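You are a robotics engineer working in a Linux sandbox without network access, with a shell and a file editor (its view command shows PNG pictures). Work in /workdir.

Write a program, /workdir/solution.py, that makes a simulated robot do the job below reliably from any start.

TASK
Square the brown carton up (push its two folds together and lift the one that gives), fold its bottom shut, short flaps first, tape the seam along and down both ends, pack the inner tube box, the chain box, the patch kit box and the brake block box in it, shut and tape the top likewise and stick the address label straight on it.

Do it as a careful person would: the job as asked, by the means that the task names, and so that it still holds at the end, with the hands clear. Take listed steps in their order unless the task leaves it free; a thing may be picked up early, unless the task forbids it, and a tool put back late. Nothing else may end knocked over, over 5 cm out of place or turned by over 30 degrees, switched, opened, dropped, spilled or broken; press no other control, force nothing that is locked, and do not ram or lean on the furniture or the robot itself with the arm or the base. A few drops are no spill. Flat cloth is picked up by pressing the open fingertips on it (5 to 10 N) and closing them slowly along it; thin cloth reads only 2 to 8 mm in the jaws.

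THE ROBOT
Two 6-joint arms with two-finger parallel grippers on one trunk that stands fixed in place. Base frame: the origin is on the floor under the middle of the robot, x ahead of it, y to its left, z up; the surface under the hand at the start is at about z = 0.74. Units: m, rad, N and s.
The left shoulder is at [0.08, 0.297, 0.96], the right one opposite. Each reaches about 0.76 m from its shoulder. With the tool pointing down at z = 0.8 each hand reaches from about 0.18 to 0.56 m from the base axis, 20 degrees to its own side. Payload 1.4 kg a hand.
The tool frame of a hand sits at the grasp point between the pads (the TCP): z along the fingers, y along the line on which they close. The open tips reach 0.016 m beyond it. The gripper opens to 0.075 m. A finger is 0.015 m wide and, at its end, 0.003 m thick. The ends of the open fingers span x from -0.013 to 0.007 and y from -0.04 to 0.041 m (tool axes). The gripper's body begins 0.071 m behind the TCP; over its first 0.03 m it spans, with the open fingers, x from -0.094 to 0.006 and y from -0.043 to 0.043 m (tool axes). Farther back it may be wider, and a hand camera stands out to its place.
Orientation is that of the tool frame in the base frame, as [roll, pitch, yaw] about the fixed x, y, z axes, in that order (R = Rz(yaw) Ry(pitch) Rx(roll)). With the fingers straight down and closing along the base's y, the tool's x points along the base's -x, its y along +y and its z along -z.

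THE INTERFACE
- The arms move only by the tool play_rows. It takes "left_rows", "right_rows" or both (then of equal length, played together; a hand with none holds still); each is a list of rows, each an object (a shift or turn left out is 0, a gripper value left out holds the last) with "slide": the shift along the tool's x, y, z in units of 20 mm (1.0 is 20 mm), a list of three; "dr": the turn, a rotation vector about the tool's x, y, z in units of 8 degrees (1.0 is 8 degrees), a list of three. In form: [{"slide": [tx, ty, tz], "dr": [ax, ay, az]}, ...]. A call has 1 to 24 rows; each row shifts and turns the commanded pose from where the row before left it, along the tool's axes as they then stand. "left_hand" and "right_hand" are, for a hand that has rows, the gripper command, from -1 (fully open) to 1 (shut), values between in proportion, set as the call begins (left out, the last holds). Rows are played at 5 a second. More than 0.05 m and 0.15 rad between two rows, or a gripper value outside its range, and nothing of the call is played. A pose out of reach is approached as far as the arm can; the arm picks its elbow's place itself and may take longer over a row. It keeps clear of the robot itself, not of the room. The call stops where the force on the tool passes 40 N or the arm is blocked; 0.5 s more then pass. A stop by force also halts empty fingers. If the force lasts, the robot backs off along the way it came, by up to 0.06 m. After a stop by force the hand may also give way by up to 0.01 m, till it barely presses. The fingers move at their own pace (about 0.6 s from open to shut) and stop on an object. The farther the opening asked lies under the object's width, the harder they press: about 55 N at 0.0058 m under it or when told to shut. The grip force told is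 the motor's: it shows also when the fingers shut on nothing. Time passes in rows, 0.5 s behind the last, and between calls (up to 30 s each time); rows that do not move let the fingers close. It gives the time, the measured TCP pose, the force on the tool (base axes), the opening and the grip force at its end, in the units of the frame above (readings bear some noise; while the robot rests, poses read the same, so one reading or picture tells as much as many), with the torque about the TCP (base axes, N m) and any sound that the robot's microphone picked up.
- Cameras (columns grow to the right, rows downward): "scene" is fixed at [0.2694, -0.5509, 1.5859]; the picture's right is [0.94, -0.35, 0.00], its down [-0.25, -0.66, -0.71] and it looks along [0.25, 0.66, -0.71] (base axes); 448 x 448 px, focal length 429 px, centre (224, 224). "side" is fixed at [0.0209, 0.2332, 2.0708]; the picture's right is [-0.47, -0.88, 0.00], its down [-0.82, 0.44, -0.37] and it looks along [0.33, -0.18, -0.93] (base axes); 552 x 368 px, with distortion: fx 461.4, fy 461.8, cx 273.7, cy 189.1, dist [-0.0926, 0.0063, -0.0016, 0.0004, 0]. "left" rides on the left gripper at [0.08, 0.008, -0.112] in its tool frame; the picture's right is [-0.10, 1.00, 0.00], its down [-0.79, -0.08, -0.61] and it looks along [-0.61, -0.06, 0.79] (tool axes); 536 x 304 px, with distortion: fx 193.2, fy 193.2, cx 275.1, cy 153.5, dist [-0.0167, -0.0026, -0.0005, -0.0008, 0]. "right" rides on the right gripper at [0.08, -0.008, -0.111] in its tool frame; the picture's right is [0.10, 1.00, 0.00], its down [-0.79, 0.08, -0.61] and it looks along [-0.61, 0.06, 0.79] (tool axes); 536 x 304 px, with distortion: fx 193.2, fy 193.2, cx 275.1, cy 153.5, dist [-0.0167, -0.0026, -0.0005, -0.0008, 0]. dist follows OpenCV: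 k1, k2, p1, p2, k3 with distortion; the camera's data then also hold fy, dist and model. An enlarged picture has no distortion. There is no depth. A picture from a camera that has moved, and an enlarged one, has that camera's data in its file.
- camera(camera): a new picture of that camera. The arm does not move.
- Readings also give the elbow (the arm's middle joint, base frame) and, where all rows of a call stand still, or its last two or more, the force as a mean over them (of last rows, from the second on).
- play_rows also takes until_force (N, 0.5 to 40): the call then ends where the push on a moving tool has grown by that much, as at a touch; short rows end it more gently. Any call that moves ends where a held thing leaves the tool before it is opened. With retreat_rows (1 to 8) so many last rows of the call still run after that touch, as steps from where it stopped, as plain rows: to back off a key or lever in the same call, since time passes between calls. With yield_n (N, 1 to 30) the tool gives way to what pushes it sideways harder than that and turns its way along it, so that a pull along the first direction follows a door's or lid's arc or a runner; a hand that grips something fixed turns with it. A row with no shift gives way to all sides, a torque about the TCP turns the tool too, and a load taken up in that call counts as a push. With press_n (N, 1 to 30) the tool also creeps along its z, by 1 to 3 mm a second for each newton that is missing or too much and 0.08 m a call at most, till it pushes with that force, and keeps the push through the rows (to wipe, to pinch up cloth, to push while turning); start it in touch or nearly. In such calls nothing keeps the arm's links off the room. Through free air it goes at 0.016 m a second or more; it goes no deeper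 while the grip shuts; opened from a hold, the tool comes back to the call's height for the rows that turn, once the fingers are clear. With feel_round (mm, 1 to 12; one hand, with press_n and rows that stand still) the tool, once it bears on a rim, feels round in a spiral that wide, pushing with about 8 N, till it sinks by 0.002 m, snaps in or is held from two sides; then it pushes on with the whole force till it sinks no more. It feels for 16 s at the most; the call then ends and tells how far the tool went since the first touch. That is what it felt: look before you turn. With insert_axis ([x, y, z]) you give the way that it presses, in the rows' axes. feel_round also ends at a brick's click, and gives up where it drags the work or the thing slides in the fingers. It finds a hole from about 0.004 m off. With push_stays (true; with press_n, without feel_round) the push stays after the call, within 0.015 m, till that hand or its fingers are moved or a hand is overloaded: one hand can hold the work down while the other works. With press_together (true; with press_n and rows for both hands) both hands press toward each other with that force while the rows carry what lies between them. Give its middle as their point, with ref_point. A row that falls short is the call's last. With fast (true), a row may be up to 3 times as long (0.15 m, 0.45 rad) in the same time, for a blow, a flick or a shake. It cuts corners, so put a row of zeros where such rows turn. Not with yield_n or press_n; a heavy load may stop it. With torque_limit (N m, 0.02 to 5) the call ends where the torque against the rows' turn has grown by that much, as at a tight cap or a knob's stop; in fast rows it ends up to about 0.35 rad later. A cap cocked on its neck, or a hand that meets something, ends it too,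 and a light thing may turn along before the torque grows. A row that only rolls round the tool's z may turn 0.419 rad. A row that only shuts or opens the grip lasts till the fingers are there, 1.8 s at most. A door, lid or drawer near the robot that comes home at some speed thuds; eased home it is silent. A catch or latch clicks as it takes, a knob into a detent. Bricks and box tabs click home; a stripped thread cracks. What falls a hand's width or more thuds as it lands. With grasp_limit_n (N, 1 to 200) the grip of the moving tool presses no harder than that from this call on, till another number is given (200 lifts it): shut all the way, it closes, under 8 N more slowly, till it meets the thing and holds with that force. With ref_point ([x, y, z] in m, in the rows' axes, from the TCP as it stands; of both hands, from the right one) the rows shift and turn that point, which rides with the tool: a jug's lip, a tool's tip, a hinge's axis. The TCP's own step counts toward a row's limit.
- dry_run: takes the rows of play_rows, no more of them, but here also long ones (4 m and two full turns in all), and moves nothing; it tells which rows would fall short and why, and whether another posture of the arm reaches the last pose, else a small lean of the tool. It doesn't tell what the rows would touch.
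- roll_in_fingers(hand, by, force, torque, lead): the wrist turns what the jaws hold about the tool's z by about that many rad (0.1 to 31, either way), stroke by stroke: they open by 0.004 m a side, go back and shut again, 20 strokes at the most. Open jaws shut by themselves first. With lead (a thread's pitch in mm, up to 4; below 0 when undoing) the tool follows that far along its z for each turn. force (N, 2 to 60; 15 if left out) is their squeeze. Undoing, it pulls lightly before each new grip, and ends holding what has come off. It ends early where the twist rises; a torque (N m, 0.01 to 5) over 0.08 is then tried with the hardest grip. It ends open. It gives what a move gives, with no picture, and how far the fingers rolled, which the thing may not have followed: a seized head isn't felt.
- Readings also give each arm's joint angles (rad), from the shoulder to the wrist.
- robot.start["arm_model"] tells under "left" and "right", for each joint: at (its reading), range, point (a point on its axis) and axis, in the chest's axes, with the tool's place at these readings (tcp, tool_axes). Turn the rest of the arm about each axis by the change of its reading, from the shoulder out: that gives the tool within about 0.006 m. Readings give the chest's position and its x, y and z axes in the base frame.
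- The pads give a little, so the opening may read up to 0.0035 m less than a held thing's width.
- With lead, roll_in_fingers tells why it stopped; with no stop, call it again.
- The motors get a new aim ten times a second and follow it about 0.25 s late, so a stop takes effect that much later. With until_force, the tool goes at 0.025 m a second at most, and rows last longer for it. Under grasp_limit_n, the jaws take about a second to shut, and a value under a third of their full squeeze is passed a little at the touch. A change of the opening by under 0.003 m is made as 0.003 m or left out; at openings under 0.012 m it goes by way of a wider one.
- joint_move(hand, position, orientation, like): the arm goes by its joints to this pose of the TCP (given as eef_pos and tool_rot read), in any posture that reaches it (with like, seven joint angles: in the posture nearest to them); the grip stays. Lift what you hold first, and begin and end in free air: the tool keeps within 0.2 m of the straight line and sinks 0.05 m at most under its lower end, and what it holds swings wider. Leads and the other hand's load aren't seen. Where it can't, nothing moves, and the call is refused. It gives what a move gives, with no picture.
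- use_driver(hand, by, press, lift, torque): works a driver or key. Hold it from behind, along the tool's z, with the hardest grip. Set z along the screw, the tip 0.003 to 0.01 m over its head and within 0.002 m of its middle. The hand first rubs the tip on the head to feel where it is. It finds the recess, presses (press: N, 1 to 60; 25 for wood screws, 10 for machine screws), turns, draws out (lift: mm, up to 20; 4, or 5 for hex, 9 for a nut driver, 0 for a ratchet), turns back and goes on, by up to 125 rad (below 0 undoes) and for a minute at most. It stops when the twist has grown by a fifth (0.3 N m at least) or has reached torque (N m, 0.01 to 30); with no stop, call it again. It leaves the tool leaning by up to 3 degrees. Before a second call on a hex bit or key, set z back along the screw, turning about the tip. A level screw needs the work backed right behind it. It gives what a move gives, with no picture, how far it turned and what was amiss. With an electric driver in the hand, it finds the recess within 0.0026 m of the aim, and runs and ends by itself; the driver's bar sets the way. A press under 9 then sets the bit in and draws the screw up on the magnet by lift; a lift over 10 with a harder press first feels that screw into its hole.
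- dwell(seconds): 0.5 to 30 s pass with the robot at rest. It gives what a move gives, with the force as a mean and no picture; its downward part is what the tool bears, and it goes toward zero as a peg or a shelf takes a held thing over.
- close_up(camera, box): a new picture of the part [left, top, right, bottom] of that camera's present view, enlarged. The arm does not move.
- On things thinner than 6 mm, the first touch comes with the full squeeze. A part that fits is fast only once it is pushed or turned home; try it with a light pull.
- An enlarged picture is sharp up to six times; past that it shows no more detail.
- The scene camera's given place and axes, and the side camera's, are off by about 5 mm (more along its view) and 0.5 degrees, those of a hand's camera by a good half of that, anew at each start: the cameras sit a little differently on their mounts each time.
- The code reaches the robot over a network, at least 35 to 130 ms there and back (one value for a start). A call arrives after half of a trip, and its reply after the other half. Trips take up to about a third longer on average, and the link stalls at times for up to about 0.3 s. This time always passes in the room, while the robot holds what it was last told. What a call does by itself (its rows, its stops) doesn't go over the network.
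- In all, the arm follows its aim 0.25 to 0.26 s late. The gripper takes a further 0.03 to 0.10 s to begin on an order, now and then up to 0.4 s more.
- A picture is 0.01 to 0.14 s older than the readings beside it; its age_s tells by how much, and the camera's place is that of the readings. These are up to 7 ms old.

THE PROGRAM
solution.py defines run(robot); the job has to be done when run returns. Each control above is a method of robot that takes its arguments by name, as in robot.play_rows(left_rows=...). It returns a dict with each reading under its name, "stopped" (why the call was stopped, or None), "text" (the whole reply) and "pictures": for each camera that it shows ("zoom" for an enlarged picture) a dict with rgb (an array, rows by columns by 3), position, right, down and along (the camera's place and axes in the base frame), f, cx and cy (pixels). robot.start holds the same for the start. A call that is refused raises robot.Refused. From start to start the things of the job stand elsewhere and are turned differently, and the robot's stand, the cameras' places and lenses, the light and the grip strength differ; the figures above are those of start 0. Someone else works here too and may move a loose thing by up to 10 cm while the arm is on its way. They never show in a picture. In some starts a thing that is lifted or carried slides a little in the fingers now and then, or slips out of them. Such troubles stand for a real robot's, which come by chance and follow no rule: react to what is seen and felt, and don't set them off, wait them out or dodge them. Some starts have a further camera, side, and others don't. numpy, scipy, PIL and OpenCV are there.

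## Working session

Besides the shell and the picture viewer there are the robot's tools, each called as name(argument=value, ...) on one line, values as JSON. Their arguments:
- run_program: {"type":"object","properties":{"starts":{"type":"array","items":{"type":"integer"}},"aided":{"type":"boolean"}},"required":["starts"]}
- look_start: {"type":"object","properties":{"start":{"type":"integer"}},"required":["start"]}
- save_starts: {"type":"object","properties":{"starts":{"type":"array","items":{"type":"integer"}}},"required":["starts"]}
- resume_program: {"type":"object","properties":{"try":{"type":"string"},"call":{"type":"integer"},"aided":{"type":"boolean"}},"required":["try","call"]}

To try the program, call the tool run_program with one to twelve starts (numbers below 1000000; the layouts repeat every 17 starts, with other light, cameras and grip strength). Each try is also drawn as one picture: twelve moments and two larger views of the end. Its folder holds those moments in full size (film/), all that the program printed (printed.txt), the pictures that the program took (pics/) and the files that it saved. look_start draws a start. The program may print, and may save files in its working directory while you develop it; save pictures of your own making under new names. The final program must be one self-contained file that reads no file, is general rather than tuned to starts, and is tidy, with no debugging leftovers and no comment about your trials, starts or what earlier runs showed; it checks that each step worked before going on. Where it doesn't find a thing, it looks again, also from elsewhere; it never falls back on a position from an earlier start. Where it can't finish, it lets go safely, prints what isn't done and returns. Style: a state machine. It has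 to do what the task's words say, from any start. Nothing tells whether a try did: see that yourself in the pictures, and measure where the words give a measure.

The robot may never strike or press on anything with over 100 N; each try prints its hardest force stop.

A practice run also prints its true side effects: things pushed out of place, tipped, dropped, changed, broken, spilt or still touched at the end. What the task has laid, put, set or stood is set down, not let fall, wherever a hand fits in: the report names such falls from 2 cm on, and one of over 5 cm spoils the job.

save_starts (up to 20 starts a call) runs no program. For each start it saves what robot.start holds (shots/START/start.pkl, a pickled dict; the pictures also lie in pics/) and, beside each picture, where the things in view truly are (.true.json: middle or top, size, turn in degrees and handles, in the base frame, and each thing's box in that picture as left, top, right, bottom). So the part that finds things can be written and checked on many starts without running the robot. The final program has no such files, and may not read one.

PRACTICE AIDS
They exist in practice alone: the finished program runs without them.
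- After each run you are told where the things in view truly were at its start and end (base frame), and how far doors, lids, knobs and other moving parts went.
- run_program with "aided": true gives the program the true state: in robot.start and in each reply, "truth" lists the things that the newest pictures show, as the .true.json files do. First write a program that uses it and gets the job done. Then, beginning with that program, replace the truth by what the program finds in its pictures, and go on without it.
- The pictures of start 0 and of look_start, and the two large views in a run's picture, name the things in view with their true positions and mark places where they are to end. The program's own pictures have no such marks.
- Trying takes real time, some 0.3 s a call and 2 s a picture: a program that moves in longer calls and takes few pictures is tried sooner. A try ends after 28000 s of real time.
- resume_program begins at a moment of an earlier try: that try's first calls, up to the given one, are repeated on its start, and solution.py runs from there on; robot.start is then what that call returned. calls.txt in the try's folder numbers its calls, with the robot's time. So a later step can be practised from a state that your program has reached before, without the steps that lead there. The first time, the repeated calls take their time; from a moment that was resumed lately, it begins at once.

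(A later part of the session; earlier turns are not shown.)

View /workdir/view/a.png

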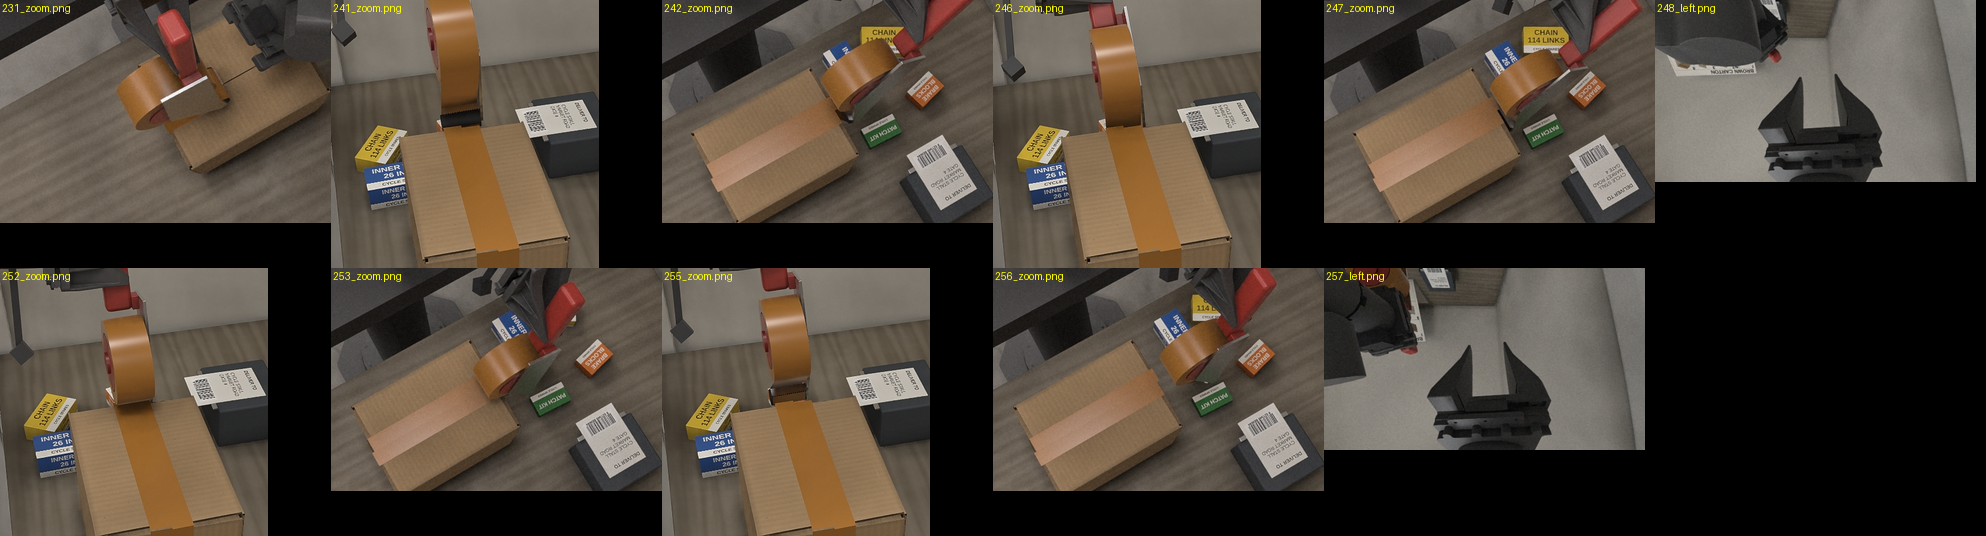

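```bash
cd /workdir && ls && ls src exp tools runs | head -200
```

```text
__pycache__
exp
pics
runs
shots
solution.py
src
start0
tools
view
exp:
base0.py
base1.py
calfit.py
calfit2.py
dev.py
e1.py
e10.py
e11.py
e12.py
e13.py
e14.py
e15.py
e16.py
e17.py
e18.py
e19.py
e2.py
e20.py
e21.py
e22.py
e23.py
e24.py
e25.py
e26.py
e27.py
e28.py
e29.py
e3.py
e30.py
e31.py
e32.py
e4.py
e5.py
e6.py
e7.py
e8.py
e9.py
gunrect.py
lay.py
lib1.py
lib2.py

runs:
002_start3
003_start6
004_start3
005_start14
005_start3
005_start8
006_start14
007_start14
008_start14
009_start14
010_start14
011_start14
012_start14
013_start14
014_start14
015_start14
016_start14
017_start14
018_start14
019_start14
020_start14
021_start14
022_start14
023_start14
024_start14
025_start14
026_start14
027_start14
028_start14
029_start14
030_start14
031_start14
032_start14
033_start14
034_start14
035_start14
036_start14
037_start14
038_start14
039_start14
040_start14
041_start14
042_start14
042_start3
043_start14
044_start14
045_start14
046_start14
047_start14
048_start14
049_start14
050_start14
051_start14
052_start14
053_start14
054_start14
055_start14
056_start14
057_start14
058_start14
059_start14
060_start14
061_start14
062_start14
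063_start14
064_start14
065_start14
066_start14
067_start14
068_start14
069_start14
070_start14

src:
00_head.py
10_arm.py
20_things.py
30_plan.py
40_motion.py

tools:
last.sh
mk.sh
mock.py
mont.py
res.sh
```

```bash
cd /workdir && cat src/00_head.py src/10_arm.py src/20_things.py
```

```text
"""Squares up, folds, tapes, packs and labels a carton with two soft-jointed arms.

The file has five layers: arm geometry, models of the things on the table, posture
planning and motion, vision, and the state machine that does the job.
"""
from collections import namedtuple

import cv2
import numpy as np
from scipy.optimize import least_squares
from scipy.spatial.transform import Rotation

DEG = np.pi / 180
TABLE = 0.74
AHEAD, LEFT, UP = np.eye(3)
ZERO = np.zeros(3)
DOWN = np.diag([-1.0, 1.0, -1.0])


class Trouble(Exception):
    """A step did not work out; the state machine decides what to do next."""


def vec(*parts):
    return np.array(parts, float)


def norm(v):
    return np.linalg.norm(v, axis=-1)


def unit(v):
    return v / norm(v)[..., None]


def dot(a, b):
    return np.sum(a * b, axis=-1)


def rotation(vector):
    vector = np.asarray(vector, float)
    return Rotation.from_rotvec(vector.reshape(-1, 3)).as_matrix().reshape(vector.shape + (3,))


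def rotation_vector(matrix):
    return Rotation.from_matrix(matrix).as_rotvec()


def turn(axis, degrees):
    return rotation(np.asarray(degrees, float)[..., None] * DEG * axis)


def heading(degrees):
    return turn(UP, degrees) @ AHEAD


def bearing(v):
    return np.arctan2(v[1], v[0]) / DEG


def wrap(degrees, period=360):
    return (degrees + period / 2) % period - period / 2


def axes_from(z, x):
    """The right-handed frame with this z axis and an x axis as near to x as can be."""
    z = unit(z)
    x = unit(x - z * dot(z, x)[..., None])
    return np.stack(np.broadcast_arrays(x, np.cross(z, x), z), -1)


def grid(*ranges):
    """Every combination of the ranges, as one flat array for each."""
    return [part.ravel() for part in np.meshgrid(*ranges, indexing='ij')]


# ---------------------------------------------------------------- arm geometry

LOWER = vec(-2.58, -1.536, 0.035, -1.536, -1.536, -2.059)
UPPER = vec(2.58, 2.059, 3.054, 1.536, 1.536, 2.059)
UPPER_ARM, FOREARM, ELBOW_SET, WRIST_LINK = 0.264, 0.2523, 0.2402, 0.0741
WRIST_TO_TCP = vec(0.044, 0, 0.1662)
STIFFNESS = vec(250, 200, 200, 10, 11, 10)           # of the servos, N m / rad
FRICTION = vec(1.2, 2.0, 2.0, 0.3, 0.2, 0.2)         # N m
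SAG = vec(0, 0.0004, 0.0014, 0.006, 0.006, 0)        # give that the motors cannot read, rad / N m
LEAD = vec(0.1, 0.25, 0.2, 0.9, 0.7, 0.7) * DEG      # command ahead of a moving joint, for friction
OPEN = 0.075
TIP = vec(0, 0, 0.016)
TIP_CORNERS = np.array([[x, y, 0.016] for x in (0.006, -0.010) for y in (-0.003, 0.003)])

# Spheres (x, y, z, radius) that fill the hand, in tool axes; a finger's y counts from its pad.
FINGER_SPHERES = np.array([
    [0.002, 0.004, -0.004, 0.005], [-0.022, 0.003, -0.004, 0.005],
    [-0.002, 0.009, -0.024, 0.010], [-0.025, 0.008, -0.024, 0.009], [-0.043, 0.004, -0.024, 0.006],
    [-0.006, 0.013, -0.044, 0.014], [-0.035, 0.013, -0.044, 0.014], [-0.063, 0.005, -0.044, 0.007],
    [-0.010, 0.018, -0.060, 0.018], [-0.040, 0.018, -0.060, 0.018], [-0.080, 0.008, -0.062, 0.012]])
HAND_SPHERES = np.array(
    [[x, y, -0.086, 0.019] for x in (-0.078, -0.044, -0.01) for y in (-0.026, 0.026)]
    + [[-0.044, 0, -0.12, 0.036], [-0.044, 0, -0.166, 0.036],
       [0.01, 0, -0.112, 0.012], [0.04, 0, -0.112, 0.012], [0.082, 0, -0.116, 0.022]])
LINK_RADII = vec(0.034, 0.034, 0.036, 0.042, 0.035, 0.035, 0.035, 0.05, 0.045)

Chain = namedtuple('Chain', 'position axes joint_axes joint_points')
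Aim = namedtuple('Aim', 'point axes at force', defaults=(ZERO, ZERO))
Aim.__doc__ = 'The tool point `at` is to lie at `point`, and push there with `force`.'


class Arm:
    """One arm: its kinematics, how its readings are off, and what it was last told."""

    def __init__(self, name):
        self.name = name
        self.side = 1 if name == 'left' else -1
        self.base = vec(0.06, 0.3 * self.side, 0.96)
        self.offset = np.zeros(6)       # true joint angles less their readings
        self.shift = np.zeros(3)        # true place of the arm less its nominal one
        self.mount = np.zeros(6)        # shift and turn of the hand camera on its mount
        self.opening = OPEN
        self.cargo = np.zeros((0, 4))   # spheres of what the hand carries, in tool axes
        self.weight = (0.0, ZERO)       # its weight and centre
        self.read = self.sent = self.wanted = self.aim = None
        self.lead = np.zeros(6)
        self.trim = np.zeros(6)

    def chain(self, q):
        """Forward kinematics of the nominal arm, for any stack of joint vectors."""
        q = np.moveaxis(q, -1, 0)[..., None]
        out = np.cos(q[0]) * AHEAD + np.sin(q[0]) * LEFT
        across = np.cross(UP, out)

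        def ray(angle):
            return out * np.sin(angle) + UP * np.cos(angle)

        shoulder = self.base + 0.02 * out
        elbow = shoulder + UPPER_ARM * ray(q[1])
        cuff = elbow + FOREARM * ray(q[1] + q[2] - ELBOW_SET)
        link = ray(q[1] + q[2] + q[3])
        wrist = cuff + WRIST_LINK * link
        under = np.cross(across, link)
        z = link * np.cos(q[4]) + across * np.sin(q[4])
        x = under * np.cos(q[5]) + np.cross(z, under) * np.sin(q[5])
        axes = np.stack([x, np.cross(z, x), z], -1)
        return Chain(wrist + axes @ WRIST_TO_TCP, axes,
                     np.stack([UP + 0 * out, across, across, across, -under, z], -2),
                     np.stack([self.base + 0 * out, shoulder, elbow, cuff, wrist, wrist], -2))

    def joints(self, position, axes):
        """Inverse kinematics of the nominal arm; out of reach, the elbow comes out straight."""
        reach = position - axes @ WRIST_TO_TCP - self.base
        out = unit(reach * vec(1, 1, 0))
        across = np.cross(UP, out)
        x, z = axes[..., 0], axes[..., 2]
        pitch = (np.arctan2(dot(z, out), z[..., 2]) + 0.5) % (2 * np.pi) - 0.5
        link = out * np.sin(pitch)[..., None] + UP * np.cos(pitch)[..., None]
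        under = np.cross(across, link)
        cuff = reach - WRIST_LINK * link
        far, high = dot(cuff, out) - 0.02, cuff[..., 2]
        bend = np.arccos(np.clip(
            (far ** 2 + high ** 2 - UPPER_ARM ** 2 - FOREARM ** 2) / (2 * UPPER_ARM * FOREARM), -1, 1))
        shoulder = np.arctan2(far, high) - np.arctan2(FOREARM * np.sin(bend), UPPER_ARM + FOREARM * np.cos(bend))
        return np.stack([np.arctan2(out[..., 1], out[..., 0]), shoulder, bend + ELBOW_SET,
                         pitch - shoulder - bend - ELBOW_SET, np.arcsin(np.clip(dot(z, across), -1, 1)),
                         np.arctan2(dot(np.cross(under, x), z), dot(under, x))], -1)

    def weight_torque(self, q):
        """The torque of the arm's own weight on each joint."""
        chain = self.chain(q)
        _, shoulder, elbow, cuff, wrist, _ = np.moveaxis(chain.joint_points, -2, 0)
        z = chain.axes[..., 2]
        centres = np.stack([shoulder, (shoulder + elbow) / 2, (elbow + cuff) / 2,
                            wrist + 0.05 * chain.joint_axes[..., 4, :], wrist + 0.03 * z, wrist + 0.09 * z], -2)
        beyond = np.triu(np.ones((6, 6))) * vec(0, 1.47, 0.98, 0.47, 0.35, 0.6) * 9.81
        moment = beyond @ centres - beyond.sum(1)[:, None] * chain.joint_points
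        return dot(chain.joint_axes, np.cross(UP, moment))

    def true_joints(self, reading):
        return reading + self.offset + SAG * self.weight_torque(reading)

    def reading_for(self, q):
        return q - self.offset - SAG * self.weight_torque(q)

    def solve(self, aim):
        return self.joints(aim.point - dot(aim.axes, aim.at[..., None, :]) - self.shift, aim.axes)

    def aim_of(self, q, at=ZERO):
        chain = self.chain(q)
        return Aim(chain.position + self.shift + chain.axes @ at, chain.axes, at)

    def measured(self, at=ZERO):
        """Where a tool point truly is now."""
        return self.aim_of(self.true_joints(self.read), at)

    def levers(self, q, at):
        """Rows: how a tool point moves with each joint; also the torque of a push there."""
        chain = self.chain(q)
        point = chain.position + dot(chain.axes, at[..., None, :])
        return np.cross(chain.joint_axes, point[..., None, :] - chain.joint_points)

    def load_torque(self, q):
        return self.levers(q, self.weight[1]) @ (self.weight[0] * UP)

    def command_for(self, aim):
        """The joint command under which the servos hold this aim, its push and the load."""
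        q = self.solve(aim)
        torque = dot(self.levers(q, aim.at), aim.force[..., None, :]) + self.load_torque(q)
        return self.reading_for(q) + torque * (1 / STIFFNESS + SAG)

    def push(self, at=TIP):
        """The force with which a tool point pushes, from how far the joints trail their command."""
        q = self.true_joints(self.read)
        torque = STIFFNESS * (self.sent - self.read) - self.load_torque(q)
        return np.linalg.lstsq(self.levers(q, at) / FRICTION[:, None], torque / FRICTION, rcond=None)[0]

    def spheres(self, q, opening=None):
        """Centres and radii of spheres that fill the arm, the hand and its cargo."""
        gap = vec(0, (self.opening if opening is None else opening) / 2, 0, 0)
        hand = np.vstack([FINGER_SPHERES + gap, (FINGER_SPHERES + gap) * vec(1, -1, 1, 1), HAND_SPHERES, self.cargo])
        chain = self.chain(q)
        _, shoulder, elbow, cuff, wrist, _ = np.moveaxis(chain.joint_points, -2, 0)
        motor = chain.joint_axes[..., 4, :]
        links = [wrist + 0.035 * motor, wrist + 0.065 * motor, (wrist + cuff) / 2 + 0.03 * motor]
        links += [cuff + (elbow - cuff) * part for part in (0, 0.25, 0.5, 0.75, 1)] + [(shoulder + elbow) / 2]
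        centres = chain.position[..., None, :] + hand[:, :3] @ np.swapaxes(chain.axes, -1, -2)
        return np.concatenate([centres, np.stack(links, -2)], -2) + self.shift, np.r_[hand[:, 3], LINK_RADII]


def joint_slack(command):
    """How far a joint command stays from the nearest stop or from a straight elbow."""
    return np.minimum(np.minimum(command - LOWER, UPPER - command).min(-1), command[..., 2] - ELBOW_SET - 0.2)


# ---------------------------------------------------------------- the things on the table

Block = namedtuple('Block', 'centre axes half margin', defaults=(0.0,))

BOARD = 0.0035                  # thickness of the card
LENGTH, WIDTH = 0.22, 0.16      # of the carton, inside
FLAP = 0.0795
SHORT_SIDES, LONG_SIDES = (0, 2), (1, 3)
TOP, BOTTOM = 1, -1


class Carton:
    """Four walls hinged into a tube, with a flap at both ends of each.

    Its x axis runs along the long walls and its z axis from bottom to top. The sides are
    numbered round z from the short wall at +x. The corner angle is 0 when flat, 90 when square.
    """

    def __init__(self, centre, axes, corner, flaps=None):
        self.centre, self.axes, self.corner = centre, axes, corner
        self.flaps = dict(flaps or {(side, end): 0.0 for side in range(4) for end in (TOP, BOTTOM)})

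    def changed(self, centre=None, axes=None, corner=None, flaps=()):
        return Carton(self.centre if centre is None else centre, self.axes if axes is None else axes,
                      self.corner if corner is None else corner, {**self.flaps, **dict(flaps)})

    def wall(self, side):
        """A wall as a block whose x axis points outward and whose z axis points to the top."""
        slant = heading(180 - self.corner)
        if side in SHORT_SIDES:
            middle, out, half = LENGTH / 2 * AHEAD, np.cross(slant, UP), vec(BOARD / 2, WIDTH / 2, 0.047)
        else:
            middle, out, half = WIDTH / 2 * slant, LEFT, vec(BOARD / 2, LENGTH / 2, 0.0507)
        sign = 1 if side < 2 else -1
        return Block(self.centre + sign * self.axes @ (middle + BOARD / 2 * out),
                     self.axes @ axes_from(UP, sign * out), half)

    def hinge(self, side, end):
        wall = self.wall(side)
        return wall.centre + end * wall.half[2] * wall.axes[:, 2]

    def flap(self, side, end, angle=None):
        """A flap as a block whose x axis points out of its outer face and whose z axis to its free edge."""
        wall = self.wall(side)
        axes = axes_from(end * wall.axes[:, 2], wall.axes[:, 0])
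        axes = axes @ turn(LEFT, -(self.flaps[side, end] if angle is None else angle))
        return Block(self.hinge(side, end) + (FLAP / 2 + 0.001) * axes[:, 2], axes,
                     vec(BOARD / 2, wall.half[1] - 0.002, FLAP / 2))

    def blocks(self):
        return [self.wall(side) for side in range(4)] + [self.flap(*key) for key in self.flaps]
```

```bash
cd /workdir && cat src/30_plan.py src/40_motion.py
```

```text
# ---------------------------------------------------------------- posture planning

def clearance(centres, radii, blocks, others=None):
    """The least gap, less each block's margin, from a stack of sphere sets to blocks and other spheres."""
    least = np.full(centres.shape[:-2], 1.0)
    flat = centres.reshape(-1, 3).astype(np.float32)
    for block in blocks:
        outside = np.abs((flat - np.float32(block.centre)) @ np.float32(block.axes)) - np.float32(block.half)
        x, y, z = outside.T
        gap = np.sqrt(np.maximum(x, 0) ** 2 + np.maximum(y, 0) ** 2 + np.maximum(z, 0) ** 2)
        gap += np.minimum(np.maximum(np.maximum(x, y), z), 0)
        least = np.minimum(least, (gap.reshape(centres.shape[:-1]) - radii).min(-1) - block.margin)
    if others is not None:
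        places, sizes = np.float32(others[0]), np.float32(others[1])
        square = dot(flat, flat)[:, None] - 2 * flat @ places.T + dot(places, places)
        gap = (np.sqrt(np.maximum(square, 0)) - sizes).min(-1)
        least = np.minimum(least, (gap.reshape(centres.shape[:-1]) - radii).min(-1) - ARM_MARGIN)
    return least


def all_attitudes():
    """Tool frames spread over every direction from straight down to a little over level."""
    frames = []
    for lean in range(0, 106, 15):
        count = max(1, round(24 * np.sin(lean * DEG)))
        toward, roll = grid(np.arange(count) * 360 / count, np.arange(0, 360, 20))
        frames.append(turn(UP, toward) @ turn(LEFT, -lean) @ turn(UP, roll) @ DOWN)
    return np.concatenate(frames)


ARM_MARGIN = 0.012
ATTITUDES = all_attitudes()
UNFIT = 50.0    # a plan that costs this much breaks a joint stop or runs into something

Stage = namedtuple('Stage', 'aims blocks cost others', defaults=(0.0, None))
Stage.__doc__ = 'One waypoint: a stack of aims to choose from, the obstacles then, and a cost for each aim.'


def touch_aims(point, direction, attitudes=ATTITUDES, force=0.0):
    """Aims that put the leading corner of the shut fingertips on a point, pushing along a direction."""
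    corner = TIP_CORNERS[np.argmax(direction @ attitudes @ TIP_CORNERS.T, -1)]
    return Aim(point, attitudes, corner, force * direction)


def pick(aims, index):
    count = max(len(aims.axes) if aims.axes.ndim == 3 else 1, len(np.atleast_2d(aims.point)))
    return Aim(*(np.broadcast_to(part, (count,) + shape)[index]
                 for part, shape in zip(aims, ((3,), (3, 3), (3,), (3,)))))


def posture_costs(arm, stage, opening=None):
    """The joints for each aim of a stage, and a cost that grows near stops and obstacles."""
    q = np.atleast_2d(arm.solve(stage.aims))
    slack = np.atleast_1d(joint_slack(arm.command_for(stage.aims)))
    cost = 15 * np.maximum(0.3 - slack, 0) ** 2 + UNFIT * (slack < 0.03) + stage.cost
    worth = np.argsort(cost)[:max(20, np.sum(cost < UNFIT))]
    gap = np.full(len(q), -0.05)
    gap[worth] = clearance(*arm.spheres(q[worth], opening), stage.blocks, stage.others)
    return q, cost + 4000 * np.maximum(0.015 - gap, 0) ** 2 + UNFIT * (gap < 0)


def choose(arm, stages, opening=None, rigid=False):
    """The cheapest smooth run of aims, one from each stage (if rigid, the same one), and its cost."""
    solved = [posture_costs(arm, stage, opening) for stage in stages]
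    if rigid:
        costs = np.array(np.broadcast_arrays(*(cost for _, cost in solved)))
        total = costs.max(0) + costs.mean(0)
        return [pick(stage.aims, total.argmin()) for stage in stages], total.min()
    kept = [np.argsort(cost)[:400] for _, cost in solved]
    total, came_from = solved[0][1][kept[0]], []
    for i in range(1, len(stages)):
        before, after = solved[i - 1][0][kept[i - 1]], solved[i][0][kept[i]]
        change = dot(before, before)[:, None] - 2 * before @ after.T + dot(after, after)
        options = total[:, None] + 3 * change + 6 * change ** 2
        came_from.append(options.argmin(0))
        total = options.min(0) + solved[i][1][kept[i]]
    route = [total.argmin()]
    for links in came_from[::-1]:
        route.insert(0, links[route[0]])
    return [pick(stage.aims, keep[i]) for stage, keep, i in zip(stages, kept, route)], total.min()


def find_route(arm, start, goal, blocks, others):
    """Joint vectors that lead through free air from one posture to another."""
    def room(q):
        return clearance(*arm.spheres(q), blocks, others)

    def squeeze(a, b):
        """How far the straight way in joint space cuts into the room that it ought to keep."""
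        a, b = np.broadcast_arrays(a, b)
        part = np.linspace(0, 1, 17)
        gaps = room(a[..., None, :] + (b - a)[..., None, :] * part[:, None])
        span = norm(b - a)[..., None]
        needed = np.minimum(0.012, np.minimum(gaps[..., :1] + 0.01 * span * part,
                                              gaps[..., -1:] + 0.01 * span * (1 - part)) - 0.002)
        return np.maximum(needed - gaps, 0).max(-1)

    if squeeze(start, goal) == 0:
        return [goal]
    scale = vec(2, 2, 2, 1, 1, 0.5)
    random = np.random.default_rng(0)
    for spread in (0.35, 0.7, 1.1):
        stops = start + (goal - start) * random.random((500, 1)) + random.normal(0, spread, (500, 6)) / scale
        stops = stops[joint_slack(arm.reading_for(stops)) > 0.1]
        stops = stops[(room(stops) > 0.025) & (stops[:, 1:4].sum(1) > 0.3)]
        stops = stops[np.argsort(norm((stops - start) * scale) + norm((stops - goal) * scale))[:120]]
        from_start, to_goal = squeeze(start, stops) == 0, squeeze(stops, goal) == 0
        if np.any(from_start & to_goal):
            return [stops[from_start & to_goal][0], goal]
        for first in stops[from_start][:12]:
            seconds = stops[to_goal][:25]
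            for second in seconds[squeeze(first, seconds) == 0] if len(seconds) else ():
                return [first, second, goal]
    raise Trouble(f'the {arm.name} arm has no free way')


# ---------------------------------------------------------------- motion

def shifted(aim, shift, force=ZERO):
    return aim._replace(point=aim.point + shift, force=force)


def blend(a, b, part):
    """The aim that lies this part of the way from a to b, with b's tool point going straight."""
    start = a.point + a.axes @ (b.at - a.at)
    return Aim(start + (b.point - start) * part, a.axes @ rotation(rotation_vector(a.axes.T @ b.axes) * part),
               b.at, a.force + (b.force - a.force) * part)


class Hands:
    """Turns aims in true coordinates into rows for the robot, and keeps track of the replies."""

    def __init__(self, robot):
        self.robot = robot
        self.left, self.right = self.arms = Arm('left'), Arm('right')
        self.reply = None
        self.note(robot.start)
        for arm in self.arms:
            self.restart(arm)

    def other(self, arm):
        return self.right if arm is self.left else self.left

    def note(self, reply):
        self.reply = reply
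        for arm in self.arms:
            axes = Rotation.from_euler('xyz', reply[arm.name + '_tool_rot']).as_matrix()
            arm.read = arm.joints(np.array(reply[arm.name + '_eef_pos']), axes)

    def width(self, arm):
        return self.reply[arm.name + '_gripper_width']

    @staticmethod
    def restart(arm):
        """Take the measured pose as the commanded one, as the robot does after a stop."""
        arm.sent = arm.wanted = arm.read
        arm.aim = arm.measured()
        arm.lead, arm.trim = np.zeros(6), np.zeros(6)

    @staticmethod
    def row(arm, aim):
        """The row that takes an arm on to the next aim."""
        wanted = arm.command_for(aim)
        arm.trim = arm.trim * np.exp(-np.abs(wanted + arm.trim - arm.wanted).max() / 0.5)
        wanted = wanted + arm.trim
        arm.lead = np.clip(arm.lead + 5 * (wanted - arm.wanted), -LEAD, LEAD)
        sent = np.clip(wanted + arm.lead, LOWER + 0.01, UPPER - 0.01)
        old, new = arm.chain(arm.sent), arm.chain(sent)
        arm.aim, arm.wanted, arm.sent = aim, wanted, sent
        return {'slide': ((new.position - old.position) @ old.axes / 0.02).tolist(),
                'dr': (rotation_vector(old.axes.T @ new.axes) / (8 * DEG)).tolist()}

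    def move(self, paths, step=0.025, grip=None, rest=0, **options):
        """Take the arms through their aims side by side, at most `step` metres a row."""
        grip = grip or {}
        paths = {arm: path if isinstance(path, list) else [path] for arm, path in paths.items()}
        paths = {**{arm: [arm.aim] for arm in grip}, **paths}
        ways = {arm: [arm.aim] for arm in paths}
        for i in range(max(map(len, paths.values()))):
            goals = {arm: path[min(i, len(path) - 1)] for arm, path in paths.items()}
            count = 1
            for arm, goal in goals.items():
                old = arm.chain(arm.command_for(ways[arm][-1]) if i else arm.sent)
                new = arm.chain(arm.command_for(goal) + (0 if i else arm.trim + arm.lead))
                angle = norm(rotation_vector(old.axes.T @ new.axes))
                count = max(count, int(np.ceil(max(norm(new.position - old.position) / step,
                                                   angle / min(0.085, 7 * step)))))
            for arm, goal in goals.items():
                ways[arm] += [blend(ways[arm][-1], goal, k / count) for k in range(1, count + 1)]
        ways = {arm: way[1:] + way[-1:] * rest for arm, way in ways.items()}
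        for arm, opening in grip.items():
            arm.opening = opening
            options[arm.name + '_hand'] = float(np.clip(1 - 2 * opening / OPEN, -1, 1))
        for first in range(0, max(map(len, ways.values())), 24):
            rows = {arm.name + '_rows': [self.row(arm, aim) for aim in way[first:first + 24]]
                    for arm, way in ways.items()}
            try:
                self.note(self.robot.play_rows(**rows, **options))
                fault = self.reply['stopped'] or ('out of reach' in self.reply['text'] and 'out of reach')
            except self.robot.Refused as refusal:
                fault = refusal
            if fault:
                for arm in ways:
                    self.restart(arm)
                raise Trouble(f'a move was cut short: {fault}')

    def settle(self, *arms, within=0.0015, tries=3):
        """Trim away what friction has left between the aim and the tool, except along its push."""
        for _ in range(tries):
            unsettled = []
            for arm in arms:
                q = arm.solve(arm.aim)
                levers = arm.levers(q, arm.aim.at)
                error = q - arm.true_joints(arm.read) + SAG * (levers @ arm.aim.force + arm.load_torque(q))
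                if arm.aim.force.any():
                    along = levers @ arm.aim.force
                    error -= along / STIFFNESS * (along @ error) / (along @ (along / STIFFNESS))
                if norm(error @ levers) > within or np.abs(error).max() > 10 * within:
                    arm.trim = arm.trim + 0.8 * np.clip(error, -0.04, 0.04)
                    unsettled.append(arm)
            if not unsettled:
                return
            self.move({arm: arm.aim for arm in unsettled})

    def spheres_of_other(self, arm):
        other = self.other(arm)
        return other.spheres(other.true_joints(other.read))

    def travel(self, arm, goal, blocks, opening=None):
        """Take one arm through free air to an aim."""
        q, path = arm.solve(arm.aim), []
        for stop in find_route(arm, q, arm.solve(goal), blocks, self.spheres_of_other(arm)):
            count = int(np.ceil(np.abs(stop - q).max() / 0.25 + 1e-9))
            path += [arm.aim_of(q + (stop - q) * k / count) for k in range(1, count + 1)]
            q = stop
        self.move({arm: path[:-1] + [goal]}, step=0.04, grip=None if opening is None else {arm: opening})
```

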